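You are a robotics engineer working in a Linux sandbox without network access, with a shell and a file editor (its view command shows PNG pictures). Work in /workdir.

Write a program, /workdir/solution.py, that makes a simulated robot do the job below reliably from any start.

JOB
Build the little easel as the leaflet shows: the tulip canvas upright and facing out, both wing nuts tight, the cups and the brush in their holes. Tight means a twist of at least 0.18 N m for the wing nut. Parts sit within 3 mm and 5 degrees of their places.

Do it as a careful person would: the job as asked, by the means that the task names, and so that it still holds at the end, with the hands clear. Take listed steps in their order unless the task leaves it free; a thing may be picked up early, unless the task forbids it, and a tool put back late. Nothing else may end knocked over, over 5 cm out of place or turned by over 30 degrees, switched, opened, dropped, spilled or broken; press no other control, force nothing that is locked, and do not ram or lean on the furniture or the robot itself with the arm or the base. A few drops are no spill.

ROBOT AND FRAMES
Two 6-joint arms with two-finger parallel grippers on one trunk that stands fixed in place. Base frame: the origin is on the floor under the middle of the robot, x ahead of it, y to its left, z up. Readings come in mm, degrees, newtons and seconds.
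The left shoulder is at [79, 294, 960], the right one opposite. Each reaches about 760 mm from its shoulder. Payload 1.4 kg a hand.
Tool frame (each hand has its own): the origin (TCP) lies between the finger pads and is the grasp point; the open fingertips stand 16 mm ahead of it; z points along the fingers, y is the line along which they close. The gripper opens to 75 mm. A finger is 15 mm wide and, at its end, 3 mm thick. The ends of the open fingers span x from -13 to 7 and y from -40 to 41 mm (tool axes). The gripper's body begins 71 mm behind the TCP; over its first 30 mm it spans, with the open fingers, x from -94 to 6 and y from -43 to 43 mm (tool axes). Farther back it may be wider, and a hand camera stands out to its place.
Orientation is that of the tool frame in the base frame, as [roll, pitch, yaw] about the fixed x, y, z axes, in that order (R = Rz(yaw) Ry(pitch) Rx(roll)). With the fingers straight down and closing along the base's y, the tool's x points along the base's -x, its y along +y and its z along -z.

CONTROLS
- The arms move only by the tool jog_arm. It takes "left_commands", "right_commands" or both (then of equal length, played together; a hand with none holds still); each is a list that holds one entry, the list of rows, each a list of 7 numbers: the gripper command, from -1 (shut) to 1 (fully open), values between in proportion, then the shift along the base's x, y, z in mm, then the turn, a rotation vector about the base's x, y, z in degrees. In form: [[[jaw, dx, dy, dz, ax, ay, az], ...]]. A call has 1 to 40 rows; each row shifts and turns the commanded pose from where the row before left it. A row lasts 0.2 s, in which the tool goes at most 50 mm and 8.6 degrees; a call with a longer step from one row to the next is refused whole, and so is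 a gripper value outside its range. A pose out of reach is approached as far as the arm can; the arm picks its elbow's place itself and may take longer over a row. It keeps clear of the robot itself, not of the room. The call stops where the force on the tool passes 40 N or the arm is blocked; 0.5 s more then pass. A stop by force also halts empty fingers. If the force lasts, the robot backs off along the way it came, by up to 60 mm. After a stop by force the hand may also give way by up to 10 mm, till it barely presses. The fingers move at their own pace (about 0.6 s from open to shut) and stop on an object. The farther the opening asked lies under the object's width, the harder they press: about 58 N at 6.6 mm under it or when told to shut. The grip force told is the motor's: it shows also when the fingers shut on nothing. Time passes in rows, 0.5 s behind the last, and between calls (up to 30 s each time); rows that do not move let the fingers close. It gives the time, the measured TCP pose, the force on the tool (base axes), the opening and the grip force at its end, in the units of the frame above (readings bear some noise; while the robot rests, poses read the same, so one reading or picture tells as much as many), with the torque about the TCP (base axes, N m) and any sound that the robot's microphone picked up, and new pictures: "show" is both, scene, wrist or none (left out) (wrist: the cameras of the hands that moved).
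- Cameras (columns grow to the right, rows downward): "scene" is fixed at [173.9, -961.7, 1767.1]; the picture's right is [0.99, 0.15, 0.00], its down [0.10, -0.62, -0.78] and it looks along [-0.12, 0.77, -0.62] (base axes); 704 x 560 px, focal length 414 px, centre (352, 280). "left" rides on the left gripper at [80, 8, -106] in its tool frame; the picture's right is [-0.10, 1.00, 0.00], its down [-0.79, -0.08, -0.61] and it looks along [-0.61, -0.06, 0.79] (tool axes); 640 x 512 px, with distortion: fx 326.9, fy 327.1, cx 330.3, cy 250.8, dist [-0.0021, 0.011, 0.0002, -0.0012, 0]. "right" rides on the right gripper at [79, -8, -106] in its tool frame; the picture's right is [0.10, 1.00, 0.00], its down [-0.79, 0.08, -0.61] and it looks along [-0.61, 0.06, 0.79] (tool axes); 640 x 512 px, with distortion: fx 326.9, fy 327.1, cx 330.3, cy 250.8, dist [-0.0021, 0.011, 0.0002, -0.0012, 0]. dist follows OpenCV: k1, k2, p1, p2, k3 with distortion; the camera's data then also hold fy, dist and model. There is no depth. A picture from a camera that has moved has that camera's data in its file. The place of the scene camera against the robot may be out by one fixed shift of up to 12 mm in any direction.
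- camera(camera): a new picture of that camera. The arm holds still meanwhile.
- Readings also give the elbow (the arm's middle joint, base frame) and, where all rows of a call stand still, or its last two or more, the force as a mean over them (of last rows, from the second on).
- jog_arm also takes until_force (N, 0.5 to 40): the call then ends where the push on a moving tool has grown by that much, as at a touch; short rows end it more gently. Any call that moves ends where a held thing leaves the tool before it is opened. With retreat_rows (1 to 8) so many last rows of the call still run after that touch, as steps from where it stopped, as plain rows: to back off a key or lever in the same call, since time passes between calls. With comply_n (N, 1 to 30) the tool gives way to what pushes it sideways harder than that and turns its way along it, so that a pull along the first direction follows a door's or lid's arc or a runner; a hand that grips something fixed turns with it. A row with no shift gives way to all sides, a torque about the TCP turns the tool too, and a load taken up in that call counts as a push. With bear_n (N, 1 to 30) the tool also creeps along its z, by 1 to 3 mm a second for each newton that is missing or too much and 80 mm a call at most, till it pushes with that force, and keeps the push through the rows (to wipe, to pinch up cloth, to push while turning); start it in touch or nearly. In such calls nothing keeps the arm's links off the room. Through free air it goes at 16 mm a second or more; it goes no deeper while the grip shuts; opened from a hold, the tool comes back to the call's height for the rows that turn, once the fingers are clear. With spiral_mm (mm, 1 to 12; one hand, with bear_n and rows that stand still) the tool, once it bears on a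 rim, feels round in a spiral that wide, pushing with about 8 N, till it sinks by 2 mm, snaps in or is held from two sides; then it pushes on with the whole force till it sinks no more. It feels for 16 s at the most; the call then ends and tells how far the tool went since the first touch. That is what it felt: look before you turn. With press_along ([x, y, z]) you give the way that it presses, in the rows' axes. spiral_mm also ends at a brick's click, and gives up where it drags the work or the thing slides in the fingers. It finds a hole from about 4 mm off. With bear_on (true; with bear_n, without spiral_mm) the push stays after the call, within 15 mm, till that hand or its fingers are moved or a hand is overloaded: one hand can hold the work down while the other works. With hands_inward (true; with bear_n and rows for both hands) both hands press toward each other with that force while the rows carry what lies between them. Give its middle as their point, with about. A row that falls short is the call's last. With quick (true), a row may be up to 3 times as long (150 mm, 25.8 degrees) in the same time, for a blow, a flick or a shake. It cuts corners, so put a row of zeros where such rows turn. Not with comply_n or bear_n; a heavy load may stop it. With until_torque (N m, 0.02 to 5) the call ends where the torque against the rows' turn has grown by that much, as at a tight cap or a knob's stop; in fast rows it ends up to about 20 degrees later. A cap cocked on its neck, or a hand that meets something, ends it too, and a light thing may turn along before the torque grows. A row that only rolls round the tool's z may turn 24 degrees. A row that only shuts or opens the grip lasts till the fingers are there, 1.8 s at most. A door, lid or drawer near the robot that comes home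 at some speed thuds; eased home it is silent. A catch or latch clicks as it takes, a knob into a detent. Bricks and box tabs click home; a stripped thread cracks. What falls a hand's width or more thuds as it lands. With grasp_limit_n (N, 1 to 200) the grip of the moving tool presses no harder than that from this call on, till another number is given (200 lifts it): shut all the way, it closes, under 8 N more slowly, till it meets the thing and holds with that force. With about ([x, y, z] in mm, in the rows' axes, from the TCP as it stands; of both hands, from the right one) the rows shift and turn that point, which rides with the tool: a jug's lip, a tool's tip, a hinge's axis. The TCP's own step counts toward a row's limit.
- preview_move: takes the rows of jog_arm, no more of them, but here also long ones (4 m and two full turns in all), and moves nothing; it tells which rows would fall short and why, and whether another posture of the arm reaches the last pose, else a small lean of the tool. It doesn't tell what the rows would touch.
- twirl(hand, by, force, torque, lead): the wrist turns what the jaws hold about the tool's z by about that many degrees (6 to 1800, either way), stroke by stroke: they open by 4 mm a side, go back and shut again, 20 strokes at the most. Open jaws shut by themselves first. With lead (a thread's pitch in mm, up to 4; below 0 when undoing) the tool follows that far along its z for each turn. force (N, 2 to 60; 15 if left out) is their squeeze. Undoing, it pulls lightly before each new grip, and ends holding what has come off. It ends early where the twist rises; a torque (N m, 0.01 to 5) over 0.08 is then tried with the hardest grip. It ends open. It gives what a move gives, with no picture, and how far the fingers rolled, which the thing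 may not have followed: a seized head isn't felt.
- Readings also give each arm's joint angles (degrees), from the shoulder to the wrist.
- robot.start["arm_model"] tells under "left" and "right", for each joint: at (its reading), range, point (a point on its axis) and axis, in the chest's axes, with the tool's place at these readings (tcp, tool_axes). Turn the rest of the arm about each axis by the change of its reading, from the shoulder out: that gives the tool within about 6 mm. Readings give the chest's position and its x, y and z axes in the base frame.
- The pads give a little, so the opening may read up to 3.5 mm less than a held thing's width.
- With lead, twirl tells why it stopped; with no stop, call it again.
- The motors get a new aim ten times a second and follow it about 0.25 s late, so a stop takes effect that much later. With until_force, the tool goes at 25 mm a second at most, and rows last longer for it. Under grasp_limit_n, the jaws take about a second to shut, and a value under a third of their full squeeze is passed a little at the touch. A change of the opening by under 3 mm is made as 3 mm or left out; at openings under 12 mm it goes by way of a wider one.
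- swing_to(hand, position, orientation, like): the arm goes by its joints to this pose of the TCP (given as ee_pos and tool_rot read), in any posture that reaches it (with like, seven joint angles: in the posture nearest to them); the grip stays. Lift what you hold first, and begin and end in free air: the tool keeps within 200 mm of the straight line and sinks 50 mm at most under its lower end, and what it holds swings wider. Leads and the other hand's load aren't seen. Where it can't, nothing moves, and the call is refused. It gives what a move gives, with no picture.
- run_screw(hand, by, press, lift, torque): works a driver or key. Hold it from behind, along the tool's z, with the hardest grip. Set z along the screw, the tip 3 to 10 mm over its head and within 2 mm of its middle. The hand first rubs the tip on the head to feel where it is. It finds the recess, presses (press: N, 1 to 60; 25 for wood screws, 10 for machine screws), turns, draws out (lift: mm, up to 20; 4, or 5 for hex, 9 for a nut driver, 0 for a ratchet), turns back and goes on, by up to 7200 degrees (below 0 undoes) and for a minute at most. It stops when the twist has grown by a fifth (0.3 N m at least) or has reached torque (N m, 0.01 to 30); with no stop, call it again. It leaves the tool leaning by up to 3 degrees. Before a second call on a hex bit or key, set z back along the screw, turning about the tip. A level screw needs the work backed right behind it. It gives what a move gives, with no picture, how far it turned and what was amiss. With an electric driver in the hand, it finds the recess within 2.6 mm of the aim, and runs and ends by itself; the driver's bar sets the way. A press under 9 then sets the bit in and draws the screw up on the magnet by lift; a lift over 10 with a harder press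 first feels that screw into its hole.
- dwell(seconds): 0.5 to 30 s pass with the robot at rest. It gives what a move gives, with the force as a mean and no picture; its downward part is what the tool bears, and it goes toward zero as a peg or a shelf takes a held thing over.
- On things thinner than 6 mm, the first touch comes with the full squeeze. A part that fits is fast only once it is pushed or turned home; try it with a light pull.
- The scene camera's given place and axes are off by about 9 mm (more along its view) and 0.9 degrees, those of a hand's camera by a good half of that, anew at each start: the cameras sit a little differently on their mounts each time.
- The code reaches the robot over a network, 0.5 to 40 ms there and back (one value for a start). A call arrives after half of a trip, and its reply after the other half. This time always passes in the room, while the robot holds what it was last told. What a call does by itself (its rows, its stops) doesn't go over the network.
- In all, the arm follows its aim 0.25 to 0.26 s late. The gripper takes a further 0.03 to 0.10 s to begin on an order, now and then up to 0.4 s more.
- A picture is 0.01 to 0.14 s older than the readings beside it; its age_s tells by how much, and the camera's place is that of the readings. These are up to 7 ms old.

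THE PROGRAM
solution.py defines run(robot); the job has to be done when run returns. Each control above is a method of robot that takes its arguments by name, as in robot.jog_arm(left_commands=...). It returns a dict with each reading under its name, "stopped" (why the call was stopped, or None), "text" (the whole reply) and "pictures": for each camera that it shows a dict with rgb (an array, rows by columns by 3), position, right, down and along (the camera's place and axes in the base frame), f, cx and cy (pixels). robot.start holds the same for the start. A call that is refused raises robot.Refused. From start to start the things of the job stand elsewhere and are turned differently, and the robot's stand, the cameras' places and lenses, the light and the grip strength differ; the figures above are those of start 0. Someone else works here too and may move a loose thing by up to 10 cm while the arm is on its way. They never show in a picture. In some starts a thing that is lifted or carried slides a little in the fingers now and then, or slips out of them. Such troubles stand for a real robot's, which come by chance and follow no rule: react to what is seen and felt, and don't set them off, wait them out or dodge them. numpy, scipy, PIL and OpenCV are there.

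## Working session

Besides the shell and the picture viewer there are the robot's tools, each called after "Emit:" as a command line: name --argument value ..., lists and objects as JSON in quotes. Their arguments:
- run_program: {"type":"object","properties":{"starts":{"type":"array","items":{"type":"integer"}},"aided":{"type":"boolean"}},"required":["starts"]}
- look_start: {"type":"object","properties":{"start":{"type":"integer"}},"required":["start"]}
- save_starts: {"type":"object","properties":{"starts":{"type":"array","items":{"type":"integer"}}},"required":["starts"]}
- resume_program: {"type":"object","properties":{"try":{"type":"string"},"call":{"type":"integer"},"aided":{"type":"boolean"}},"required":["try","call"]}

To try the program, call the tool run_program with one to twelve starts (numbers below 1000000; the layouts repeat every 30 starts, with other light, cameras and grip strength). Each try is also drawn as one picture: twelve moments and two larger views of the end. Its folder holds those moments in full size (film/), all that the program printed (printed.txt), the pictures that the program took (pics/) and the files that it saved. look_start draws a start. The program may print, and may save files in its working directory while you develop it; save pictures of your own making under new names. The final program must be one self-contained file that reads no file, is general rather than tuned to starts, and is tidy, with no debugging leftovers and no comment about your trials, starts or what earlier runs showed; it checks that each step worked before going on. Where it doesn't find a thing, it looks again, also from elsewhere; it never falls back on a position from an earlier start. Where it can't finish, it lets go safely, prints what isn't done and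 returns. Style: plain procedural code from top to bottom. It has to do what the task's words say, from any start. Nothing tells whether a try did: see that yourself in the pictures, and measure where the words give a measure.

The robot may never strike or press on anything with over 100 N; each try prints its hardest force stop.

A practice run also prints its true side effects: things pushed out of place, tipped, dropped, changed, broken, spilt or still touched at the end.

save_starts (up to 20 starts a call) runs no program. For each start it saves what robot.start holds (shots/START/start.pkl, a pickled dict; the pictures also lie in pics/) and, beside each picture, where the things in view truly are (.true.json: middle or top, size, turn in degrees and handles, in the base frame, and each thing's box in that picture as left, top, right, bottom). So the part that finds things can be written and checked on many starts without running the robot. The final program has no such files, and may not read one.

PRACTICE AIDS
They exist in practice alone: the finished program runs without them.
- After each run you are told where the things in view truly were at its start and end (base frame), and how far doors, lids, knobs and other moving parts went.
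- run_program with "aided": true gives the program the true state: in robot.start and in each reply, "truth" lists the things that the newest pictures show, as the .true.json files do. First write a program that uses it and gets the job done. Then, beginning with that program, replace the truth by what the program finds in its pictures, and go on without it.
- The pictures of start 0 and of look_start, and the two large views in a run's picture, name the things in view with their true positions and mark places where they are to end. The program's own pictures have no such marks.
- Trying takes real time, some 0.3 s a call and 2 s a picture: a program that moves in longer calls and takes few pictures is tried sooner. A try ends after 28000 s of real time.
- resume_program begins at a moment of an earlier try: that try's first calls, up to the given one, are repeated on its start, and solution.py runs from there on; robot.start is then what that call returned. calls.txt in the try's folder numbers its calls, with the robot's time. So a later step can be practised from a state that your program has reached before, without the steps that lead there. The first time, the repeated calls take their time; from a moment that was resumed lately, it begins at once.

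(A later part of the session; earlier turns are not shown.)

Emit:
run_program --starts '[250,245,227,238,221,248,230,239,240,231]' --aided true

```text
start 250: the program ran to its end; ended at 3435 s after 1726 calls; force stops 0; side effects: none; picture: runs/050_start250/film.png
truly, at the start (base frame, mm): easel base middle [471.0, 70.0, 753.0], turned -86.0 degrees; canvas ledge middle [441.0, -352.0, 753.0], turned 15.0 degrees; tulip canvas middle [475.0, 310.0, 790.0], turned -90.0 degrees; canvas clamp middle [380.0, 350.0, 746.0], turned 89.0 degrees; easel crossbar middle [269.0, -129.0, 746.0], turned -24.0 degrees; red paintbrush middle [465.0, -130.0, 809.0], turned -90.0 degrees; easel upright middle [305.0, 338.0, 748.0], turned 90.0 degrees; ledge peg middle [339.0, 66.0, 747.0], turned -1.0 degrees; washer middle [474.0, -187.0, 757.0], turned -87.0 degrees; dipper cup middle [322.0, -221.0, 761.0], turned -3.0 degrees; ledge peg middle [272.0, 63.0, 747.0], turned 132.0 degrees; washer middle [465.0, -230.0, 757.0], turned -90.0 degrees; dipper cup middle [537.0, -236.0, 761.0], turned 31.0 degrees; wing nut middle [170.0, 121.0, 748.0], turned -42.0 degrees; wing nut middle [194.0, 53.0, 748.0], turned -7.0 degrees; leaflet middle [699.0, 94.0, 873.0], turned -86.0 degrees
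truly, at the end (base frame, mm): easel base middle [388.0, 37.0, 753.0], turned -111.0 degrees; canvas ledge middle [442.0, -352.0, 753.0], turned 15.0 degrees; tulip canvas middle [475.0, 310.0, 790.0], turned -90.0 degrees; canvas clamp middle [293.0, 521.0, 746.0], turned 113.0 degrees; easel crossbar middle [393.0, -464.0, 746.0], turned 25.0 degrees; red paintbrush middle [465.0, -130.0, 809.0], turned -90.0 degrees; easel upright middle [417.0, -125.0, 748.0], turned 138.0 degrees; ledge peg middle [432.0, 79.0, 788.0], turned -112.0 degrees; washer middle [474.0, -187.0, 757.0], turned -87.0 degrees; dipper cup middle [360.0, -246.0, 761.0], turned 136.0 degrees; easel upright middle [440.0, 76.0, 848.0], turned 69.0 degrees; ledge peg middle [312.0, -326.0, 747.0], turned -161.0 degrees; washer middle [456.0, -211.0, 749.0], turned -74.0 degrees; dipper cup middle [537.0, -236.0, 761.0], turned 31.0 degrees
Stopped because the easel is not where it was - still to be fitted: peg, ledge, canvas, clamp, crossbar, washer, washer, nut, nut, cup, cup, brush
calls 1726 cpu 363

start 245: the program ran to its end; ended at 2201 s after 1099 calls; force stops 0; side effects: none; picture: runs/050_start245/film.png
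truly, at the start (base frame, mm): easel base middle [423.0, 169.0, 753.0], turned -91.0 degrees; canvas ledge middle [390.0, -211.0, 753.0], turned 95.0 degrees; tulip canvas middle [475.0, 410.0, 790.0], turned -90.0 degrees; canvas clamp middle [384.0, 415.0, 746.0], turned -88.0 degrees; easel crossbar middle [249.0, -235.0, 746.0], turned -14.0 degrees; red paintbrush middle [465.0, -30.0, 809.0], turned -90.0 degrees; easel upright middle [294.0, 431.0, 748.0], turned 92.0 degrees; ledge peg middle [277.0, 245.0, 747.0], turned -64.0 degrees; washer middle [458.0, -87.0, 757.0], turned -87.0 degrees; dipper cup middle [201.0, 190.0, 761.0], turned -31.0 degrees; easel upright middle [177.0, 420.0, 748.0], turned 91.0 degrees; ledge peg middle [231.0, 44.0, 747.0], turned 92.0 degrees; washer middle [465.0, -130.0, 757.0], turned -90.0 degrees; dipper cup middle [539.0, -142.0, 761.0], turned -98.0 degrees; wing nut middle [536.0, -18.0, 748.0], turned 127.0 degrees; wing nut middle [278.0, -153.0, 748.0], turned 22.0 degrees
truly, at the end (base frame, mm): easel base middle [396.0, 112.0, 753.0], turned -108.0 degrees; canvas ledge middle [419.0, 104.0, 808.0], turned -108.0 degrees; tulip canvas middle [411.0, 106.0, 853.0], turned -108.0 degrees; canvas clamp middle [415.0, 105.0, 904.0], turned -108.0 degrees; easel crossbar middle [430.0, 101.0, 932.0], turned 72.0 degrees; red paintbrush middle [319.0, 29.0, 811.0], turned -93.0 degrees; easel upright middle [412.0, 49.0, 848.0], turned 70.0 degrees; ledge peg middle [438.0, 157.0, 788.0], turned -111.0 degrees; washer middle [412.0, 49.0, 939.0], turned 139.0 degrees; dipper cup middle [334.0, 85.0, 767.0], turned -170.0 degrees; easel upright middle [446.0, 153.0, 848.0], turned 70.0 degrees; ledge peg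 middle [404.0, 52.0, 788.0], turned -109.0 degrees; dipper cup middle [363.0, 169.0, 767.0], turned -132.0 degrees; wing nut middle [446.0, 153.0, 946.0], turned 163.0 degrees
The easel is built.
calls 1099 cpu 199

start 227: the program ran to its end; ended at 2256 s after 1099 calls; force stops 1, the hardest at 40 N; side effects: none; picture: runs/050_start227/film.png
truly, at the start (base frame, mm): easel base middle [368.0, -155.0, 753.0], turned -90.0 degrees; canvas ledge middle [397.0, -537.0, 753.0], turned 83.0 degrees; tulip canvas middle [475.0, 60.0, 790.0], turned -90.0 degrees; canvas clamp middle [379.0, 80.0, 746.0], turned -90.0 degrees; easel crossbar middle [291.0, -459.0, 746.0], turned 78.0 degrees; red paintbrush middle [465.0, -380.0, 809.0], turned -90.0 degrees; easel upright middle [300.0, 97.0, 748.0], turned 86.0 degrees; dipper cup middle [323.0, -337.0, 761.0], turned -106.0 degrees; easel upright middle [186.0, 52.0, 748.0], turned 92.0 degrees; ledge peg middle [240.0, -267.0, 747.0], turned 65.0 degrees; washer middle [465.0, -480.0, 757.0], turned -90.0 degrees; dipper cup middle [205.0, -138.0, 761.0], turned 172.0 degrees; wing nut middle [228.0, -353.0, 748.0], turned -76.0 degrees; wing nut middle [487.0, -124.0, 748.0], turned -170.0 degrees; leaflet middle [709.0, -286.0, 873.0], turned -91.0 degrees
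truly, at the end (base frame, mm): easel base middle [399.0, -96.0, 753.0], turned -69.0 degrees; canvas ledge middle [422.0, -87.0, 808.0], turned -69.0 degrees; tulip canvas middle [413.0, -89.0, 853.0], turned -68.0 degrees; canvas clamp middle [418.0, -89.0, 904.0], turned -69.0 degrees; easel crossbar middle [432.0, -83.0, 932.0], turned 112.0 degrees; red paintbrush middle [391.0, -209.0, 811.0], turned -51.0 degrees; easel upright middle [452.0, -134.0, 849.0], turned 109.0 degrees; ledge peg middle [403.0, -35.0, 788.0], turned -71.0 degrees; dipper cup middle [337.0, -71.0, 767.0], turned 7.0 degrees; easel upright middle [412.0, -32.0, 849.0], turned 110.0 degrees; ledge peg middle [443.0, -138.0, 788.0], turned -70.0 degrees; washer middle [411.0, -32.0, 939.0], turned 12.0 degrees; dipper cup middle [370.0, -155.0, 767.0], turned 103.0 degrees; wing nut middle [412.0, -32.0, 948.0], turned -168.0 degrees
The easel is built.
calls 1099 cpu 251

start 238: the program ran to its end; ended at 2590 s after 1224 calls; force stops 0; side effects: none; picture: runs/050_start238/film.png
truly, at the start (base frame, mm): easel base middle [408.0, 125.0, 753.0], turned -92.0 degrees; canvas ledge middle [374.0, -158.0, 753.0], turned -90.0 degrees; tulip canvas middle [475.0, 360.0, 790.0], turned -90.0 degrees; canvas clamp middle [383.0, 451.0, 746.0], turned -93.0 degrees; easel crossbar middle [223.0, -58.0, 746.0], turned -81.0 degrees; red paintbrush middle [465.0, -80.0, 809.0], turned -90.0 degrees; easel upright middle [300.0, 385.0, 748.0], turned 86.0 degrees; ledge peg middle [219.0, 211.0, 747.0], turned -126.0 degrees; washer middle [465.0, -135.0, 757.0], turned -90.0 degrees; dipper cup middle [304.0, -215.0, 761.0], turned -165.0 degrees; easel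 upright middle [187.0, 381.0, 748.0], turned 89.0 degrees; ledge peg middle [191.0, 57.0, 747.0], turned 6.0 degrees; dipper cup middle [214.0, -180.0, 761.0], turned -79.0 degrees; wing nut middle [532.0, 199.0, 748.0], turned -43.0 degrees; wing nut middle [284.0, 166.0, 748.0], turned -64.0 degrees; leaflet middle [672.0, 211.0, 873.0], turned -89.0 degrees
truly, at the end (base frame, mm): easel base middle [407.0, 91.0, 753.0], turned -109.0 degrees; canvas ledge middle [430.0, 83.0, 807.0], turned -109.0 degrees; tulip canvas middle [421.0, 86.0, 853.0], turned -108.0 degrees; canvas clamp middle [426.0, 84.0, 904.0], turned -109.0 degrees; easel crossbar middle [439.0, 79.0, 932.0], turned 72.0 degrees; red paintbrush middle [329.0, 9.0, 811.0], turned -94.0 degrees; easel upright middle [422.0, 27.0, 849.0], turned 69.0 degrees; ledge peg middle [414.0, 30.0, 788.0], turned -111.0 degrees; dipper cup middle [374.0, 150.0, 767.0], turned -96.0 degrees; easel upright middle [457.0, 131.0, 849.0], turned 71.0 degrees; ledge peg middle [449.0, 134.0, 788.0], turned -109.0 degrees; washer middle [457.0, 131.0, 939.0], turned -19.0 degrees; dipper cup middle [345.0, 63.0, 767.0], turned 68.0 degrees; wing nut middle [457.0, 131.0, 948.0], turned 152.0 degrees
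The easel is built.
calls 1224 cpu 653

start 221: the program ran to its end; ended at 2128 s after 1056 calls; force stops 0; side effects: none; picture: runs/050_start221/film.png
truly, at the start (base frame, mm): easel base middle [390.0, 70.0, 753.0], turned -90.0 degrees; canvas ledge middle [377.0, -185.0, 753.0], turned -94.0 degrees; tulip canvas middle [475.0, 310.0, 790.0], turned -90.0 degrees; canvas clamp middle [386.0, 338.0, 746.0], turned -97.0 degrees; easel crossbar middle [529.0, 9.0, 746.0], turned -112.0 degrees; red paintbrush middle [465.0, -130.0, 809.0], turned -90.0 degrees; easel upright middle [294.0, 318.0, 748.0], turned 88.0 degrees; ledge peg middle [203.0, 190.0, 747.0], turned 90.0 degrees; washer middle [454.0, -183.0, 757.0], turned -93.0 degrees; dipper cup middle [272.0, -202.0, 761.0], turned 39.0 degrees; easel upright middle [200.0, 340.0, 748.0], turned 96.0 degrees; ledge peg middle [236.0, -38.0, 747.0], turned 107.0 degrees; washer middle [465.0, -230.0, 757.0], turned -90.0 degrees; dipper cup middle [205.0, -281.0, 761.0], turned -68.0 degrees; wing nut middle [273.0, 43.0, 748.0], turned -148.0 degrees; wing nut middle [538.0, 120.0, 748.0], turned 76.0 degrees
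truly, at the end (base frame, mm): easel base middle [416.0, 62.0, 753.0], turned -100.0 degrees; canvas ledge middle [440.0, 58.0, 808.0], turned -100.0 degrees; tulip canvas middle [431.0, 59.0, 853.0], turned -100.0 degrees; canvas clamp middle [436.0, 59.0, 904.0], turned -100.0 degrees; easel crossbar middle [451.0, 56.0, 932.0], turned -99.0 degrees; red paintbrush middle [351.0, -31.0, 811.0], turned -23.0 degrees; easel upright middle [441.0, 2.0, 849.0], turned 78.0 degrees; ledge peg middle [432.0, 4.0, 788.0], turned -102.0 degrees; dipper cup middle [376.0, 114.0, 767.0], turned 119.0 degrees; easel upright middle [460.0, 110.0, 848.0], turned 79.0 degrees; ledge peg middle [451.0, 112.0, 788.0], turned -101.0 degrees; dipper cup middle [359.0, 25.0, 767.0], turned 88.0 degrees
The easel is built.
calls 1056 cpu 223

start 248: the program ran to its end; ended at 2390 s after 1210 calls; force stops 0; side effects: none; picture: runs/050_start248/film.png
truly, at the start (base frame, mm): easel base middle [519.0, -6.0, 753.0], turned 11.0 degrees; canvas ledge middle [440.0, -260.0, 753.0], turned -17.0 degrees; tulip canvas middle [575.0, 260.0, 790.0], turned -90.0 degrees; canvas clamp middle [497.0, 245.0, 746.0], turned -84.0 degrees; easel crossbar middle [708.0, -353.0, 746.0], turned 79.0 degrees; red paintbrush middle [565.0, -180.0, 809.0], turned -90.0 degrees; easel upright middle [415.0, 229.0, 748.0], turned 86.0 degrees; ledge peg middle [343.0, -25.0, 747.0], turned 84.0 degrees; washer middle [565.0, -235.0, 757.0], turned -90.0 degrees; dipper cup middle [309.0, -113.0, 761.0], turned 134.0 degrees; easel upright middle [307.0, 161.0, 748.0], turned 72.0 degrees; ledge peg middle [300.0, -222.0, 747.0], turned -98.0 degrees; washer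 middle [565.0, -280.0, 757.0], turned -90.0 degrees; dipper cup middle [454.0, -420.0, 761.0], turned -73.0 degrees; wing nut middle [364.0, -142.0, 748.0], turned 9.0 degrees; wing nut middle [422.0, -141.0, 748.0], turned -122.0 degrees
truly, at the end (base frame, mm): easel base middle [398.0, 42.0, 753.0], turned -105.0 degrees; canvas ledge middle [422.0, 35.0, 808.0], turned -105.0 degrees; tulip canvas middle [412.0, 37.0, 853.0], turned -105.0 degrees; canvas clamp middle [417.0, 37.0, 904.0], turned -105.0 degrees; easel crossbar middle [432.0, 32.0, 932.0], turned 75.0 degrees; red paintbrush middle [325.0, -46.0, 811.0], turned -58.0 degrees; easel upright middle [417.0, -20.0, 849.0], turned 73.0 degrees; ledge peg middle [437.0, 89.0, 788.0], turned -108.0 degrees; washer middle [418.0, -20.0, 939.0], turned -15.0 degrees; dipper cup middle [339.0, 11.0, 767.0], turned 152.0 degrees; easel upright middle [446.0, 86.0, 849.0], turned 73.0 degrees; ledge peg middle [409.0, -17.0, 788.0], turned -107.0 degrees; dipper cup middle [362.0, 98.0, 767.0], turned -118.0 degrees; wing nut middle [417.0, -20.0, 948.0], turned -153.0 degrees
The easel is built.
calls 1210 cpu 311

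start 230: the program ran to its end; ended at 2191 s after 1112 calls; force stops 0; side effects: none; picture: runs/050_start230/film.png
truly, at the start (base frame, mm): easel base middle [514.0, -88.0, 753.0], turned -94.0 degrees; canvas ledge middle [675.0, -395.0, 753.0], turned 77.0 degrees; tulip canvas middle [575.0, 160.0, 790.0], turned -90.0 degrees; canvas clamp middle [496.0, 145.0, 746.0], turned -83.0 degrees; easel crossbar middle [402.0, -301.0, 746.0], turned -55.0 degrees; red paintbrush middle [565.0, -280.0, 809.0], turned -90.0 degrees; easel upright middle [408.0, 234.0, 748.0], turned 95.0 degrees; ledge peg middle [651.0, 133.0, 747.0], turned 157.0 degrees; washer middle [560.0, -333.0, 757.0], turned -90.0 degrees; dipper cup middle [318.0, -119.0, 761.0], turned 117.0 degrees; easel upright middle [311.0, 216.0, 748.0], turned 98.0 degrees; ledge peg middle [382.0, -132.0, 747.0], turned -52.0 degrees; washer middle [565.0, -380.0, 757.0], turned -90.0 degrees; dipper cup middle [506.0, -478.0, 761.0], turned 34.0 degrees; wing nut middle [640.0, -92.0, 748.0], turned -83.0 degrees; wing nut middle [413.0, -450.0, 748.0], turned -165.0 degrees
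truly, at the end (base frame, mm): easel base middle [417.0, -61.0, 753.0], turned -96.0 degrees; canvas ledge middle [441.0, -63.0, 808.0], turned -96.0 degrees; tulip canvas middle [432.0, -61.0, 853.0], turned -96.0 degrees; canvas clamp middle [436.0, -62.0, 904.0], turned -96.0 degrees; easel crossbar middle [452.0, -65.0, 932.0], turned 84.0 degrees; red paintbrush middle [358.0, -158.0, 811.0], turned -35.0 degrees; easel upright middle [457.0, -9.0, 848.0], turned 83.0 degrees; ledge peg middle [437.0, -118.0, 788.0], turned -96.0 degrees; dipper cup middle [372.0, -11.0, 767.0], turned -159.0 degrees; easel upright middle [446.0, -119.0, 848.0], turned 83.0 degrees; ledge peg middle [448.0, -8.0, 788.0], turned -98.0 degrees; washer middle [457.0, -9.0, 939.0], turned 5.0 degrees; dipper cup middle [363.0, -100.0, 767.0], turned 73.0 degrees; wing nut middle [457.0, -9.0, 948.0], turned -151.0 degrees; wing nut middle [446.0, -119.0, 948.0], turned 167.0 degrees
The easel is built.
calls 1112 cpu 186

start 239: the program ran to its end; ended at 2193 s after 1096 calls; force stops 0; side effects: none; picture: runs/050_start239/film.png
truly, at the start (base frame, mm): easel base middle [490.0, 120.0, 753.0], turned -90.0 degrees; canvas ledge middle [499.0, -288.0, 753.0], turned 160.0 degrees; tulip canvas middle [575.0, 360.0, 790.0], turned -90.0 degrees; canvas clamp middle [714.0, 356.0, 746.0], turned 94.0 degrees; easel crossbar middle [426.0, -103.0, 746.0], turned -156.0 degrees; red paintbrush middle [565.0, -80.0, 809.0], turned -90.0 degrees; easel upright middle [433.0, 435.0, 748.0], turned 93.0 degrees; ledge peg middle [496.0, 367.0, 747.0], turned 12.0 degrees; washer middle [565.0, -135.0, 757.0], turned -90.0 degrees; dipper cup middle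 [298.0, -182.0, 761.0], turned 155.0 degrees; easel upright middle [307.0, 338.0, 748.0], turned 88.0 degrees; ledge peg middle [300.0, -2.0, 747.0], turned -9.0 degrees; washer middle [565.0, -180.0, 757.0], turned -90.0 degrees; dipper cup middle [637.0, 49.0, 761.0], turned -82.0 degrees; wing nut middle [369.0, 152.0, 748.0], turned -19.0 degrees
truly, at the end (base frame, mm): easel base middle [404.0, 63.0, 753.0], turned -79.0 degrees; canvas ledge middle [428.0, 68.0, 808.0], turned -78.0 degrees; tulip canvas middle [420.0, 66.0, 853.0], turned -78.0 degrees; canvas clamp middle [424.0, 67.0, 904.0], turned -79.0 degrees; easel crossbar middle [438.0, 69.0, 932.0], turned -77.0 degrees; red paintbrush middle [378.0, -47.0, 811.0], turned -64.0 degrees; easel upright middle [427.0, 123.0, 849.0], turned 100.0 degrees; ledge peg middle [418.0, 122.0, 788.0], turned -78.0 degrees; dipper cup middle [346.0, 98.0, 767.0], turned 91.0 degrees; easel upright middle [449.0, 16.0, 848.0], turned 99.0 degrees; ledge peg middle [440.0, 14.0, 788.0], turned -80.0 degrees; washer middle [427.0, 124.0, 939.0], turned -42.0 degrees; dipper cup middle [365.0, 10.0, 767.0], turned -10.0 degrees; wing nut middle [427.0, 123.0, 948.0], turned -29.0 degrees
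The easel is built.
calls 1096 cpu 208

start 240: the program ran to its end; ended at 1975 s after 1015 calls; force stops 0; side effects: none; picture: runs/050_start240/film.png
truly, at the start (base frame, mm): easel base middle [482.0, 7.0, 753.0], turned -89.0 degrees; canvas ledge middle [475.0, -245.0, 753.0], turned -88.0 degrees; tulip canvas middle [575.0, 260.0, 790.0], turned -90.0 degrees; canvas clamp middle [490.0, 239.0, 746.0], turned 73.0 degrees; easel crossbar middle [344.0, -123.0, 746.0], turned -68.0 degrees; red paintbrush middle [565.0, -180.0, 809.0], turned -90.0 degrees; easel upright middle [405.0, 288.0, 748.0], turned 90.0 degrees; ledge peg middle [503.0, 370.0, 747.0], turned 92.0 degrees; washer middle [565.0, -235.0, 757.0], turned -90.0 degrees; dipper cup middle [622.0, 44.0, 761.0], turned -170.0 degrees; easel upright middle [333.0, 310.0, 748.0], turned 87.0 degrees; ledge peg middle [616.0, -47.0, 747.0], turned 160.0 degrees; washer middle [565.0, -280.0, 757.0], turned -90.0 degrees; dipper cup middle [301.0, -260.0, 761.0], turned 176.0 degrees; wing nut middle [303.0, 11.0, 748.0], turned 142.0 degrees; wing nut middle [633.0, -249.0, 748.0], turned -74.0 degrees
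truly, at the end (base frame, mm): easel base middle [433.0, 21.0, 753.0], turned -85.0 degrees; canvas ledge middle [457.0, 23.0, 808.0], turned -85.0 degrees; tulip canvas middle [449.0, 23.0, 853.0], turned -85.0 degrees; canvas clamp middle [453.0, 23.0, 904.0], turned -85.0 degrees; easel crossbar middle [468.0, 24.0, 932.0], turned -85.0 degrees; red paintbrush middle [395.0, -85.0, 811.0], turned -68.0 degrees; easel upright middle [463.0, 79.0, 849.0], turned 94.0 degrees; ledge peg middle [463.0, -31.0, 788.0], turned -86.0 degrees; dipper cup middle [388.0, -28.0, 767.0], turned -106.0 degrees; easel upright middle [473.0, -31.0, 848.0], turned 93.0 degrees; ledge peg middle [454.0, 78.0, 788.0], turned -87.0 degrees; washer middle [463.0, 79.0, 939.0], turned 4.0 degrees; dipper cup middle [379.0, 60.0, 767.0], turned 107.0 degrees; wing nut middle [463.0, 79.0, 948.0], turned 141.0 degrees
The easel is built.
calls 1015 cpu 155

start 231: the program ran to its end; ended at 1952 s after 985 calls; force stops 0; side effects: none; picture: runs/050_start231/film.png
truly, at the start (base frame, mm): easel base middle [440.0, -35.0, 753.0], turned 84.0 degrees; canvas ledge middle [428.0, -295.0, 753.0], turned -92.0 degrees; tulip canvas middle [525.0, 210.0, 790.0], turned -90.0 degrees; canvas clamp middle [450.0, 248.0, 746.0], turned -101.0 degrees; easel crossbar middle [287.0, -425.0, 746.0], turned -138.0 degrees; red paintbrush middle [515.0, -230.0, 809.0], turned -90.0 degrees; easel upright middle [348.0, 248.0, 748.0], turned 95.0 degrees; ledge peg middle [303.0, 106.0, 747.0], turned 153.0 degrees; washer middle [515.0, -285.0, 757.0], turned -90.0 degrees; dipper cup middle [345.0, -240.0, 761.0], turned -60.0 degrees; easel upright middle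 [230.0, 233.0, 748.0], turned 92.0 degrees; ledge peg middle [290.0, -174.0, 747.0], turned 51.0 degrees; washer middle [515.0, -330.0, 757.0], turned -90.0 degrees; dipper cup middle [573.0, -227.0, 761.0], turned -75.0 degrees; wing nut middle [239.0, -120.0, 748.0], turned -133.0 degrees; wing nut middle [311.0, 7.0, 748.0], turned 47.0 degrees
truly, at the end (base frame, mm): easel base middle [413.0, -61.0, 753.0], turned -86.0 degrees; canvas ledge middle [437.0, -59.0, 807.0], turned -86.0 degrees; tulip canvas middle [429.0, -59.0, 853.0], turned -86.0 degrees; canvas clamp middle [433.0, -59.0, 904.0], turned -86.0 degrees; easel crossbar middle [448.0, -58.0, 932.0], turned 95.0 degrees; red paintbrush middle [373.0, -167.0, 811.0], turned -86.0 degrees; easel upright middle [452.0, -113.0, 848.0], turned 93.0 degrees; ledge peg middle [435.0, -4.0, 788.0], turned -88.0 degrees; dipper cup middle [361.0, -20.0, 767.0], turned -41.0 degrees; easel upright middle [444.0, -4.0, 849.0], turned 93.0 degrees; ledge peg middle [443.0, -113.0, 788.0], turned -87.0 degrees; dipper cup middle [366.0, -109.0, 767.0], turned 140.0 degrees
The easel is built.
calls 985 cpu 171
```

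```bash
cd /workdir && export OMP_NUM_THREADS=1 && python tmp/fin.py 050 | cut -c1-260; for s in 250 245 227 238 221 248 230 239 240 231; do echo "== $s"; grep "TROUBLE" runs/050_start$s/log.txt | cut -c1-110; done
```

```text
050_start221 15 
050_start227 15 
050_start230 15 canva0[-1.6 -1.1  0. ] y0 t1
050_start231 15 
050_start238 15 
050_start239 15 
050_start240 15 
050_start245 15 washe1[ 1.5 -3.   8. ] y-33 t64 nut1[ 0.6 -0.1 -2. ] y-89 t0
050_start248 15 
050_start250 4 peg0[-8. 14. 23.] y12 t17
== 250
[345] TROUBLE the peg 2 is not where it was 
[394] TROUBLE the peg 2 has slid in the fingers 
[401] TROUBLE the left hand was held up 
[421] TROUBLE the easel is not where it was 
== 245
[569] TROUBLE the fingers missed the nut 1 
== 227
[127] TROUBLE the base is not where it was 
== 238
[220] TROUBLE the upright 1 slipped out of the fingers 
[233] TROUBLE the upright 1 slipped out of the fingers 
== 221
[348] TROUBLE the ledge slipped out of the fingers 
[362] TROUBLE the ledge slipped out of the fingers 
== 248
[109] TROUBLE the base slipped out of the fingers 
[220] TROUBLE the clamp is not where it was 
[396] TROUBLE the ledge slipped out of the fingers 
== 230
== 239
== 240
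== 231
[74] TROUBLE the base slipped out of the fingers 
```

```bash
cd /workdir && export OMP_NUM_THREADS=1 && L=runs/050_start245/log.txt; n=$(grep -n "FIT washer" $L | head -1 | cut -d: -f1); m=$(grep -n "FIT nut" $L | head -1 | cut -d: -f1); sed -n "${n},${m}p" $L | grep -v "fit base\|settle" | cut -c1-170 | tail -75
```

```text
[481]   fit mate n 131 sup 0.75 [-1.01  2.25  0.93  0.16 -0.09  0.4 ]
[481]   fit mate n 67 sup 0.68 [-1.03 -0.82  0.07 -0.16  0.03  0.79]
[481]   fit washer 2 n 72 sup 0.79 [-3.51  0.02  0.33  0.01 -0.21  0.15]
[481] line_up [-0.2  -1.69 -0.44 -0.19  0.14 -0.28 -0.47 -0.07  1.81 -0.01 -0.05  0.01] [0.72 0.35 0.39 0.5  0.67 0.51]
[485] entered? 0 -0.86
[490] slid in the hand 0.44 0.89 [ 0.22 -0.2  -3.19 -0.15 -5.55  0.07]
[490]   fit held washer 2 n 55 sup 0.9 [ 0.12 -0.08 -0.25 -0.15 -0.09  0.1 ]
[490]   fit mate n 130 sup 0.69 [ 0.5   2.2   1.19  0.1  -0.08 -0.06]
[490]   fit mate n 71 sup 0.71 [ 0.37 -0.6  -0.1  -0.16  0.03  0.52]
[490]   fit washer 2 n 64 sup 0.91 [-2.75 -0.03  0.4   0.06 -0.02  0.09]
[490] line_up [-1.03 -1.94 -1.05 -0.09  0.19  0.05 -1.39 -0.04  0.6   0.17  0.04  0.01] [0.76 0.38 0.39 0.81 0.88 0.85]
[494] probe -1.39
[495] probe -1.22
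[496] entered? 1 -1.22
[499] watch 26 [1.12 1.36] [ 442.61    9.88 1066.68]
[501]   fit held washer 2 n 56 sup 0.74 [-0.05 -0.05 -0.14 -0.05 -0.02  0.02]
[501]   fit mate n 125 sup 0.78 [ 2.53  1.02  0.68 -0.16 -0.13  0.21]
[501]   fit mate n 109 sup 0.68 [ 1.79  1.05 -0.36 -0.06  0.03  0.41]
[501]   fit washer 2 n 52 sup 0.85 [-2.88  0.27  0.8  -0.12 -0.18  0.09]
[501] line_up [-2.87 -0.77 -0.13  0.24  0.14 -0.11 -0.68  0.    0.42  0.04  0.01  0.  ] [0.7  0.4  0.39 0.5  0.69 0.51]
[503] entered? 2 -0.79
[507]   fit held washer 2 n 56 sup 0.78 [-0.1  -0.02 -0.09 -0.04  0.08  0.02]
[507]   fit mate n 114 sup 0.72 [ 1.1   1.33  0.79 -0.04 -0.    0.54]
[507]   fit mate n 109 sup 0.67 [ 0.66  0.76 -0.01  0.03  0.03  0.53]
[507]   fit washer 2 n 54 sup 0.85 [-2.02  0.17  0.29 -0.08 -0.06  0.05]
[507] line_up [-1.3  -0.68 -0.65  0.08 -0.01 -0.31 -0.34  0.01  0.3   0.04  0.11 -0.  ] [0.74 0.41 0.41 0.51 0.69 0.54]
[509] entered? 3 -3.28
[512]   fit held washer 2 n 49 sup 0.79 [-0.11  0.04 -0.03 -0.02  0.05  0.03]
[512]   fit mate n 112 sup 0.67 [ 1.96  1.88 -0.27  0.09 -0.07  0.52]
[512]   fit mate n 92 sup 0.74 [ 0.51  0.71 -0.19 -0.    0.05  0.62]
[512]   fit washer 2 n 51 sup 0.73 [-0.69 -0.24  0.24  0.1   0.09  0.05]
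[512] line_up [-1.69 -0.95  0.38 -0.08  0.18 -0.36 -0.12  0.03  0.17  0.04  0.09 -0.01] [0.68 0.41 0.38 0.51 0.69 0.52]
[512] home? True [-0.11 -0.2   8.66] 1.0
[517]   fit mate n 118 sup 0.73 [ 0.18  2.19  0.36  0.05 -0.15  0.96]
[517]   fit placed washer 2 n 68 sup 0.45 [-1.14  1.21 -1.52 -0.01 -0.29 10.  ]
[517] placed washer 2 left 0.73 68 0.45 [-1.14  1.21 -1.52] 2.24
[518]   fit mate n 96 sup 0.77 [ 0.46  0.68 -0.1  -0.    0.03  0.63]
[518]   fit placed washer 2 n 94 sup 0.42 [-0.73 -0.83  1.24  1.07 -0.17 10.  ]
[518] placed washer 2 right 0.77 94 0.42 [-0.73 -0.83  1.24] 1.65
[520]   fit mate n 132 sup 0.71 [-0.78 -1.03 -1.42  0.15 -0.24  0.19]
[520]   fit placed washer 2 n 32 sup 0.43 [-0.1  -0.03 -0.18  0.22  0.12 10.  ]
[520] placed washer 2 left 0.71 32 0.43 [-0.1  -0.03 -0.18] 0.21
[522]   fit mate n 103 sup 0.74 [-0.8   1.04 -0.59 -0.04  0.08  0.69]
[522]   fit placed washer 2 n 72 sup 0.65 [-0.79  0.97 -0.49  1.34  0.16 10.  ]
[522] placed washer 2 right 0.74 72 0.65 [-0.79  0.97 -0.49] 1.33
[522]   TRUTH washer [-53.52  32.03 181.  ] yaw -37.0 tilt 61 [935.0, 959.0]
[522] === FIT washer 1 left 5.55
[526]   fit washer 1 n 111 sup 0.85 [-5.17 -3.17  0.95 -0.    0.02  0.  ]
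[534] gripped washer 1 18.0 16.6 [ 0.49  0.94 -0.27]
[535] lifted [-0.1   1.74 -7.3   0.76  0.32 -0.19]
[538] watch 27 [0.83 0.86] [ 379.79 -114.45 1030.75]
[540]   fit held washer 1 n 57 sup 0.96 [ 1.66 -0.11  0.25  0.01 -0.22  0.01]
[540]   fit mate n 65 sup 0.54 [ 0.32  1.57  0.08 -0.04  0.06  0.56]
[540]   fit mate n 152 sup 0.8 [ 0.12 -1.37 -0.45 -0.08  0.1   0.69]
[540]   fit washer 1 n 64 sup 0.62 [-0.85  0.34  0.12 -0.21 -0.51 -0.03]
[540] line_up [ 0.14  2.39 -0.23 -0.14 -0.   -0.22 -1.57 -0.1   0.08 -0.01 -0.35 -0.  ] [0.71 0.55 0.5  0.59 0.75 0.6 ]
[540] leans [11.2  18.53 20.75 15.24] [1.93 2.72 2.71 1.9 ] [1, 2, 0, 3]
[544]   fit held washer 1 n 58 sup 0.87 [ 1.52 -0.08  0.11  0.01 -0.21  0.01]
[544]   fit mate n 56 sup 0.65 [-1.98  1.93  0.07  0.01  0.08  0.27]
[544]   fit mate n 152 sup 0.75 [ 0.58 -0.86 -0.26 -0.06  0.09  0.77]
[544]   fit washer 1 n 65 sup 0.54 [ 0.33  0.33 -0.4  -0.08  0.46 -0.02]
[544] line_up [-1.67  2.17 -0.37  0.03  0.25 -0.16 -1.4  -0.07  0.17 -0.   -0.01 -0.  ] [0.64 0.49 0.48 0.59 0.75 0.56]
[548] entered? 0 -5.23
[551]   fit held washer 1 n 52 sup 0.67 [ 1.3  -0.18  0.19  0.01 -0.15  0.01]
[551]   fit mate n 59 sup 0.61 [ 0.38  0.86 -0.13 -0.03 -0.07  1.58]
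[551]   fit mate n 130 sup 0.65 [-0.48 -0.35 -0.57 -0.11  0.08  0.58]
[551]   fit washer 1 n 44 sup 0.6 [-0.6   0.17 -0.36 -0.09 -0.71  0.03]
[551] line_up [-0.69  2.48 -0.1  -0.08 -0.32 -0.7  -1.21 -0.16  0.04 -0.02 -0.38 -0.01] [0.62 0.49 0.5  0.6  0.77 0.58]
[551] home? True [1.11 1.83 6.22] 1.0
[556]   fit mate n 90 sup 0.77 [0.85 1.99 0.32 0.06 0.   0.29]
[556]   fit placed washer 1 n 103 sup 0.96 [ -1.5    0.84   0.35   0.23   0.07 180.  ]
[556] placed washer 1 left 0.77 103 0.96 [-1.5   0.84  0.35] 1.75
[556]   TRUTH washer [ 55.61  35.95 173.  ] yaw -114.0 tilt 0 [938.0, 940.0]
[556]   TRUTH washer [-54.16  30.77 180.  ] yaw -38.0 tilt 60 [935.0, 958.0]
[556] === FIT nut 1 left 2.74
```

```bash
cd /workdir && export OMP_NUM_THREADS=1 && L=runs/050_start250/log.txt; grep -v " fit \|settle\|mouth\|locate" $L | sed -n '/^\[3[0-9][0-9]\]/,$p' | cut -c1-190 | head -90
```

```text
[300] calibrate 17 [2.7  4.93] [ 0.  -0.4 -0.1  2.1  0.6  1.2  0.   0.   0.1  0.5  0.2  0.  11.3  0.7 -1.   0.1 -0.3 -0.8 -0.3 -0.  -0. ] [-0.2 -0.4  0.   0.7 -0.1  0.8 -0.   0.   0.   0.5  
[302] calibrate 18 [2.79 4.93] [-0.  -0.4 -0.1  2.1  0.6  1.1  0.   0.   0.1  0.5  0.2  0.  11.3  0.5 -1.  -0.  -0.3 -0.9 -0.3 -0.  -0. ] [-0.2 -0.4  0.   0.7 -0.1  0.8 -0.   0.   0.1  0.5  
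[304] calibrate 19 [2.68 4.9 ] [-0.  -0.4 -0.1  2.1  0.6  1.1  0.   0.   0.1  0.5  0.1 -0.  11.2  0.4 -0.9 -0.  -0.3 -1.  -0.3 -0.  -0. ] [-0.2 -0.4  0.   0.7 -0.1  0.8 -0.   0.   0.1  0.5  
[307] calibrate 20 [2.81 5.23] [-0.  -0.4 -0.1  2.1  0.6  1.1  0.   0.   0.1  0.5  0.1 -0.  11.3  0.2 -0.9 -0.  -0.3 -1.  -0.3 -0.  -0. ] [-0.2 -0.4  0.   0.7 -0.   0.8  0.   0.   0.1  0.5  
[309] calibrate 21 [2.76 4.95] [-0.1 -0.4 -0.2  2.2  0.6  1.1  0.   0.   0.1  0.5  0.1 -0.  11.3  0.2 -1.1 -0.  -0.4 -0.9 -0.3 -0.  -0. ] [-0.2 -0.5  0.1  0.6 -0.1  0.7 -0.   0.   0.1  0.5  
[311] calibrate 22 [2.88 5.01] [-0.1 -0.4 -0.1  2.1  0.6  1.1  0.   0.   0.1  0.5  0.1 -0.  11.3  0.4 -1.  -0.  -0.4 -0.9 -0.3 -0.  -0. ] [-0.2 -0.3 -0.   0.6 -0.1  0.8 -0.   0.   0.1  0.5  
[311] === MOVE cup 1 right 24.07 0.0 [ 365.57 -246.23]
[320] gripped cup 1 32.2 10.9 [ 0.19 -0.05 -0.49]
[321] lifted [-0.21 -0.36 -3.12 -0.26  0.65  0.19]
[327] === MOVE crossbar right 16.65 0.0 [ 392.96 -466.99]
[335] gripped crossbar 20.7 60.1 [0.32 0.61 0.  ]
[336] lifted [-2.04 -0.83 -1.97 -0.13  0.56  0.15]
[342] === MOVE peg 2 left 9.94 0.0 [498.15 507.82]
[345] TROUBLE the peg 2 is not where it was 
[350] === MOVE peg 2 right 10.69 0.0 [ 298.6  -305.93]
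[358] gripped peg 2 12.9 60.3 [0.08 1.58 0.63]
[359] lifted [-1.75 -2.12 -6.52 -0.42  0.68  0.25]
[365] === FIT peg 2 left 5.38
[377] gripped peg 2 12.9 59.9 [-2.09 -1.18 -0.27]
[378] lifted [-1.58  3.37 -9.11  0.53  0.85 -0.59]
[380] watch 26 [0.91 0.95] [ 462.45 -130.39  933.64]
[382] line_up [ 0.61 -1.67 -0.4   0.06  0.08  0.01 -0.   -0.44  1.32  0.04 -0.    0.12] [0.38 0.63 0.43 0.71 0.51 0.57]
[382] leans [44.48 41.52] [12.61 12.63] [0, 1]
[386] line_up [ 0.81 -1.98 -0.93 -0.05  0.21  0.14  0.13 -0.4   1.14 -0.51  0.   -0.07] [0.29 0.61 0.42 0.8  0.51 0.56]
[390] entered? 0 -2.95
[394] slid in the hand 0.46 0.89 [ 1.11  0.02 -2.32  0.02  6.98 -0.01]
[394] TROUBLE the peg 2 has slid in the fingers 
[401] anchored left None [ 0.6  -0.6   1.7  -0.28 -0.25 -0.07]
[401] TROUBLE the left hand was held up 
[405] anchored left None [-0.2  -0.9   1.1  -0.39 -0.19  0.05]
[411] === FIT peg 2 right 5.52
[418] gripped peg 2 12.6 60.1 [ 0.42  0.85 -0.02]
[419] lifted [-0.84 -0.87 -1.73 -0.12  0.57  0.32]
[421] TROUBLE the easel is not where it was 
[431] sites [362.  45.] -121: inf [400.  50.] -90: inf [415.  70.] -95: inf [400.  30.] -110: 44.4 [400.  90.] -95: 46.6 [385.  70.] -95: 47.8 [430.  50.] -95: inf [415. 110.] -105: 55.0 [38
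[431] slide plan 5.12 [361.52  45.17 380.46  37.2  400.    30.  ] [] [('left', 31, np.float64(2.6))]
[439] gripped base 56.2 58.8 [ 1.24 -0.13  0.3 ]
[441] anchored left None [-2.3  -0.4   0.   -0.23  0.43 -0.43]
[441]   trailing [-15.65   9.26   0.  ] -2.54 [ 3.49 -0.26 -0.04]
[443] anchored left None [-3.1  -0.7   0.1  -0.07  0.57 -0.6 ]
[443]   trailing [-14.72   8.71   0.  ] -2.11 [ 5.52 -1.46 -0.04]
[445] anchored left None [-3.9  -0.9  -0.3  -0.08  0.79 -0.63]
[445]   trailing [-14.51   8.45   0.  ] -1.87 [ 7.44 -2.59 -0.04]
[447] anchored left None [-3.7  -0.5  -0.7  -0.04  0.88 -0.73]
[447]   trailing [-14.41   8.68   0.  ] -1.74 [ 7.44 -2.95 -0.03]
[449] anchored left None [-4.   -0.2  -0.9   0.04  0.85 -0.6 ]
[449]   trailing [-14.49   8.72   0.  ] -1.41 [ 7.33 -3.21 -0.02]
[451] anchored left None [-3.8   0.1  -0.7   0.08  0.94 -0.7 ]
[451]   trailing [-14.51   8.92   0.  ] -1.41 [ 7.24 -3.41 -0.02]
[453] anchored left None [-3.9  -0.4  -0.7   0.13  0.81 -0.56]
[455] slid [-15.32   7.11  -0.03   2.43   3.21  -1.41]
[458] slide plan 4.68 [384.68  37.11 392.25  33.6  400.    30.  ] [] [('left', 31, np.float64(2.5))]
[467] gripped base 55.9 59.3 [0.54 0.04 0.45]
[469] anchored left None [-2.1  -0.3  -0.1  -0.02  0.44 -0.16]
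[469]   trailing [-13.19   8.94   0.  ] -1.7 [ 3.13 -1.56 -0.21]
[471] anchored left None [-3.1  -0.1  -0.4   0.06  0.63 -0.46]
[471]   trailing [-13.53   8.57   0.  ] -1.86 [ 4.84 -2.72 -0.21]
[473] anchored left None [-3.4   0.3  -0.4   0.13  0.81 -0.56]
[473]   trailing [-13.07   8.99   0.  ] -1.83 [ 6.6  -3.84 -0.21]
[475] anchored left None [-3.7   0.5  -0.8   0.25  1.09 -0.56]
[475]   trailing [-13.4    9.11   0.  ] -1.63 [ 6.85 -4.13 -0.17]
[477] anchored left None [-3.9   0.4  -0.9   0.17  0.9  -0.66]
[477]   trailing [-13.66   9.04   0.  ] -1.5 [ 6.8  -4.21 -0.14]
[479] anchored left None [-4.3  -0.4  -0.9   0.25  0.87 -0.53]
[479]   trailing [-14.46   8.13   0.  ] -1.14 [ 6.78 -4.25 -0.11]
[481] anchored left None [-4.    0.1  -0.9   0.16  0.91 -0.66]
[483] slid [-15.75   6.05  -0.74   2.23   3.47  -1.2 ]
[486] slide plan 4.69 [384.25  36.05 392.05  33.05 400.    30.  ] [] [('left', 31, np.float64(2.5))]
[494] gripped base 55.9 59.0 [-0.43 -0.9   0.33]
[496] anchored left None [-2.4  -0.3  -0.1  -0.02  0.44 -0.27]
[496]   trailing [-13.57   8.19   0.  ] -1.21 [ 3.2  -1.41 -0.19]
[498] anchored left None [-2.8   0.   -0.4   0.05  0.63 -0.37]
[498]   trailing [-13.43   8.41   0.  ] -1.17 [ 4.96 -2.47 -0.19]
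[500] anchored left None [-3.6  -0.2  -0.8   0.08  0.94 -0.4 ]
[500]   trailing [-13.36   8.42   0.  ] -1.17 [ 6.71 -3.57 -0.19]
[502] anchored left None [-4.1  -0.6  -0.7   0.13  0.81 -0.57]
[502]   trailing [-13.75   8.12   0.  ] -1.27 [ 7.   -3.87 -0.16]
[504] anchored left None [-4.   -0.5  -0.7   0.2   1.   -0.57]
[504]   trailing [-13.79   7.94   0.  ] -1.17 [ 6.98 -3.91 -0.13]
[506] anchored left None [-4.3  -0.7  -0.2   0.04  0.85 -0.7 ]
[506]   trailing [-14.08   7.72   0.  ] -1.2 [ 6.97 -3.92 -0.1 ]
[508] anchored left None [-3.6  -0.2  -0.5   0.09  0.72 -0.57]
[510] slid [-14.95   6.55  -0.6    1.82   3.23  -1.2 ]
[513] slide plan 4.67 [385.05  36.55 392.45  33.31 400.    30.  ] [] [('left', 31, np.float64(2.5))]
[520] gripped base 56.2 59.0 [-0.23 -0.55  0.48]
[522] anchored left None [-2.4  -0.9  -0.2  -0.02  0.44 -0.27]
[522]   trailing [-13.85   7.95   0.  ] -1.07 [ 3.17 -1.48 -0.1 ]
[524] anchored left None [-3.3  -0.3  -0.4   0.05  0.63 -0.37]
[524]   trailing [-13.9    8.28   0.  ] -1.04 [ 4.97 -2.51 -0.1 ]
[526] anchored left None [-3.9  -0.3  -0.8   0.04  0.85 -0.5 ]
```

```bash
cd /workdir && export OMP_NUM_THREADS=1 && L=runs/050_start250/log.txt; sed -n '/^\[386\]/,/^\[431\]/p' $L | cut -c1-200 | head -70; grep -n "def show_fits" -A22 dev.py | cut -c1-200
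```

```text
[386]   fit base n 133 sup 0.97 [ 0.4   0.48  0.89 -0.22  0.2   0.45]
[386]   fit base n 209 sup 0.95 [-1.43 -0.57 -1.8  -0.03  0.11  0.34]
[386]   fit held peg 2 n 33 sup 0.61 [-0.85 -0.05 -0.99 -0.01  0.21 -0.  ]
[386]   fit mate n 53 sup 0.92 [-0.69  1.6   0.8  -0.02 -0.13 -0.1 ]
[386]   fit mate n 138 sup 0.65 [ 1.79  0.42 -0.5  -0.03 -0.06 -0.11]
[386]   fit peg 2 n 109 sup 0.5 [ 0.34 -1.02 -0.36 -0.56  0.04  0.31]
[386] line_up [ 0.81 -1.98 -0.93 -0.05  0.21  0.14  0.13 -0.4   1.14 -0.51  0.   -0.07] [0.29 0.61 0.42 0.8  0.51 0.56]
[389]   settle [ 1.43 -1.91  0.62] [ 1.11 -1.37  0.62] [-0.26 -1.09  0.26]
[390] entered? 0 -2.95
[394]   fit base n 116 sup 0.98 [ 0.33  0.72  0.77 -0.27  0.27  0.44]
[394]   fit base n 209 sup 0.96 [-1.07 -0.65 -1.75 -0.04  0.12  0.31]
[394] slid in the hand 0.46 0.89 [ 1.11  0.02 -2.32  0.02  6.98 -0.01]
[394]   fit held peg 2 n 31 sup 0.89 [ 0.33  0.05 -0.41  0.04  0.18 -0.01]
[394]   fit mate n 70 sup 0.78 [-0.78  1.78  1.12 -0.02  0.01 -0.57]
[394]   fit mate n 139 sup 0.66 [ 1.67  0.86 -0.69 -0.01 -0.06 -0.04]
[394]   fit peg 2 n 71 sup 0.39 [-0.17  0.22  0.1   0.45 -0.05  0.62]
[394] TROUBLE the peg 2 has slid in the fingers 
[400]   settle [  6.46 -14.67  26.79]
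[401] anchored left None [ 0.6  -0.6   1.7  -0.28 -0.25 -0.07]
[401] TROUBLE the left hand was held up 
[404]   settle [  5.59 -13.36  26.74]
[405] anchored left None [-0.2  -0.9   1.1  -0.39 -0.19  0.05]
[411]   fit peg 2 n 159 sup 0.16 [ 4.75  0.93 -0.09 -0.   -0.   -5.59]
[411]   fit peg 2 n 160 sup 0.16 [ 0.08 -0.08 -0.16 -0.   -0.   -0.54]
[411]   fit peg 2 n 139 sup 0.72 [-0.59 -0.54 -0.22  0.06 -0.03  3.62]
[411]   fit peg 2 n 140 sup 0.72 [ 0.01 -0.   -0.23  0.06 -0.03  0.08]
[411]   fit peg 2 n 163 sup 0.43 [ -2.44   3.86   0.35  -0.     0.02 -15.23]
[411]   fit peg 2 n 163 sup 0.45 [ 0.27 -0.02  0.38  0.    0.01 -1.26]
[411]   fit peg 2 n 144 sup 0.59 [-1.01 -1.59 -0.18  0.05  0.    2.49]
[411]   fit peg 2 n 144 sup 0.58 [-0.   -0.04 -0.21  0.05  0.    0.13]
[411]   fit peg 2 n 159 sup 0.24 [ 1.85  1.1   0.05 -0.    0.01  7.98]
[411]   fit peg 2 n 160 sup 0.25 [ 0.18  8.25 -0.18 -0.   -0.    7.21]
[411]   fit peg 2 n 125 sup 0.18 [ 6.43  5.67 -0.03  0.    0.02 10.08]
[411]   fit peg 2 n 124 sup 0.18 [-0.16  0.9  -0.08 -0.01  0.01  4.82]
[411]   fit peg 2 n 154 sup 0.11 [-13.95  -5.33  -0.36   0.02   0.     8.52]
[411]   fit peg 2 n 154 sup 0.14 [-3.38  6.9  -0.22  0.   -0.   -3.57]
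[411]   fit peg 2 n 137 sup 0.41 [ 1.95  2.28  0.53 -0.04  0.01 -4.49]
[411]   fit peg 2 n 137 sup 0.37 [-0.29 -0.17  0.65 -0.05  0.01 -1.  ]
[411]   fit peg 2 n 149 sup 0.32 [-2.15  3.84  0.22 -0.02 -0.02 -3.74]
[411]   fit peg 2 n 148 sup 0.3 [ 0.27  0.18  0.37 -0.03 -0.02 -1.15]
[411]   fit peg 2 n 161 sup 0.18 [ -2.97  -0.42  -0.04   0.01  -0.02 -10.28]
[411]   fit peg 2 n 161 sup 0.21 [-14.28  -7.15   0.18  -0.01   0.01   7.15]
[411]   fit peg 2 n 161 sup 0.34 [-18.59  -6.69  -0.24   0.06  -0.02 -27.64]
[411]   fit peg 2 n 158 sup 0.31 [-13.32  -1.04  -0.13   0.03  -0.04 -11.66]
[411] locate peg 2 [0.72 1.01] [0.58 0.79] [0.45 1.01] [0.37 0.55]
[411] === FIT peg 2 right 5.52
[413]   fit peg 2 n 138 sup 0.78 [ 1.99 -1.56  0.01  0.08 -0.28 -0.6 ]
[416]   settle [2.09 1.33 2.74] [-0.15  0.43 -0.02]
[417]   settle [0.59 0.45 0.48]
[418] gripped peg 2 12.6 60.1 [ 0.42  0.85 -0.02]
[419] lifted [-0.84 -0.87 -1.73 -0.12  0.57  0.32]
[421]   fit base n 162 sup 0.11 [ 5.77 -7.08  1.54  0.1   0.02 -0.57]
[421]   fit held peg 2 n 48 sup 0.65 [ 1.35 -0.04  0.86 -0.06 -0.1  -0.06]
[421]   fit mate n 114 sup 0.14 [ 1.22 -0.79 -0.92  0.01  0.09 -0.03]
[421] TROUBLE the easel is not where it was 
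[425]   settle [1.38 1.5  1.95] [-0.12  0.79  0.88]
[431]   fit base n 203 sup 0.23 [-23.73  20.4   -0.17  -0.01  -0.01   3.91]
65:def show_fits(d,ns,out='tmp/a.png',cols=3,size=480,pad=25,crop=True):
66-    fs=loadall(d+'/fits.pk'); vs={v['n']:v for v in run_views(d)}; ims=[]
67-    for n in ns:
68-        im=cv2.imread(vs[n]['file']); own=[f for f in fs if f['n']==n]
69-        a=np.vstack([f['uv'] for f in own]+[np.zeros((0,2))])
70-        c=(max(0,int(a[:,0].min()-pad)),max(0,int(a[:,1].min()-pad)),int(a[:,0].max()+pad),int(a[:,1].max()+pad)) if len(a) and crop else (0,0,640,512)
71-        im=im[c[1]:c[3],c[0]:c[2]]; sc=size/max(im.shape[:2]); im=cv2.resize(im,None,fx=sc,fy=sc,interpolation=cv2.INTER_CUBIC)
72-        for k,f in enumerate(own):
73-            for u,v in (f['uv']-c[:2]+0.5)*sc-0.5: cv2.circle(im,(int(u*8),int(v*8)),6,((255,255,0),(255,0,255),(0,255,0),(0,0,255))[k%4],-1,cv2.LINE_AA,3)
74-        im=np.ascontiguousarray(im[::-1,::-1]); cv2.putText(im,'%d %s'%(n,vs[n]['hand'][0]),(3,14),0,0.5,(0,255,255),1); ims.append(im)
75-    montage(ims,out,cols)
76-
77-def zoom(d,ns,out,name='washer',r=55,cols=4,size=400,dots=True):
78-    fs=loadall(d+'/fits.pk'); vs={v['n']:v for v in run_views(d)}; ims=[]
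79-    for n in ns:
80-        if n not in vs: continue
81-        im=cv2.imread(vs[n]['file']); own=[f for f in fs if f['n']==n]
82-        k=[f for f in own if name in f['name'] and len(f['uv'])]
83-        if not k: continue
84-        c=k[-1]['uv'].mean(0); rr=max(r,np.ptp(k[-1]['uv'],axis=0).max()*1.1); c0=np.maximum(c-rr,0).astype(int)
85-        im=im[c0[1]:int(c[1]+rr),c0[0]:int(c[0]+rr)]; sc=size/max(im.shape[:2]); im=cv2.resize(im,None,fx=sc,fy=sc,interpolation=cv2.INTER_CUBIC)
86-        for j,f in enumerate(own*dots):
87-            for u,v in (f['uv']-c0+0.5)*sc-0.5: cv2.circle(im,(int(u*8),int(v*8)),8,((255,255,0),(255,0,255),(0,255,0),(0,0,255))[j%4],-1,cv2.LINE_AA,3)
```

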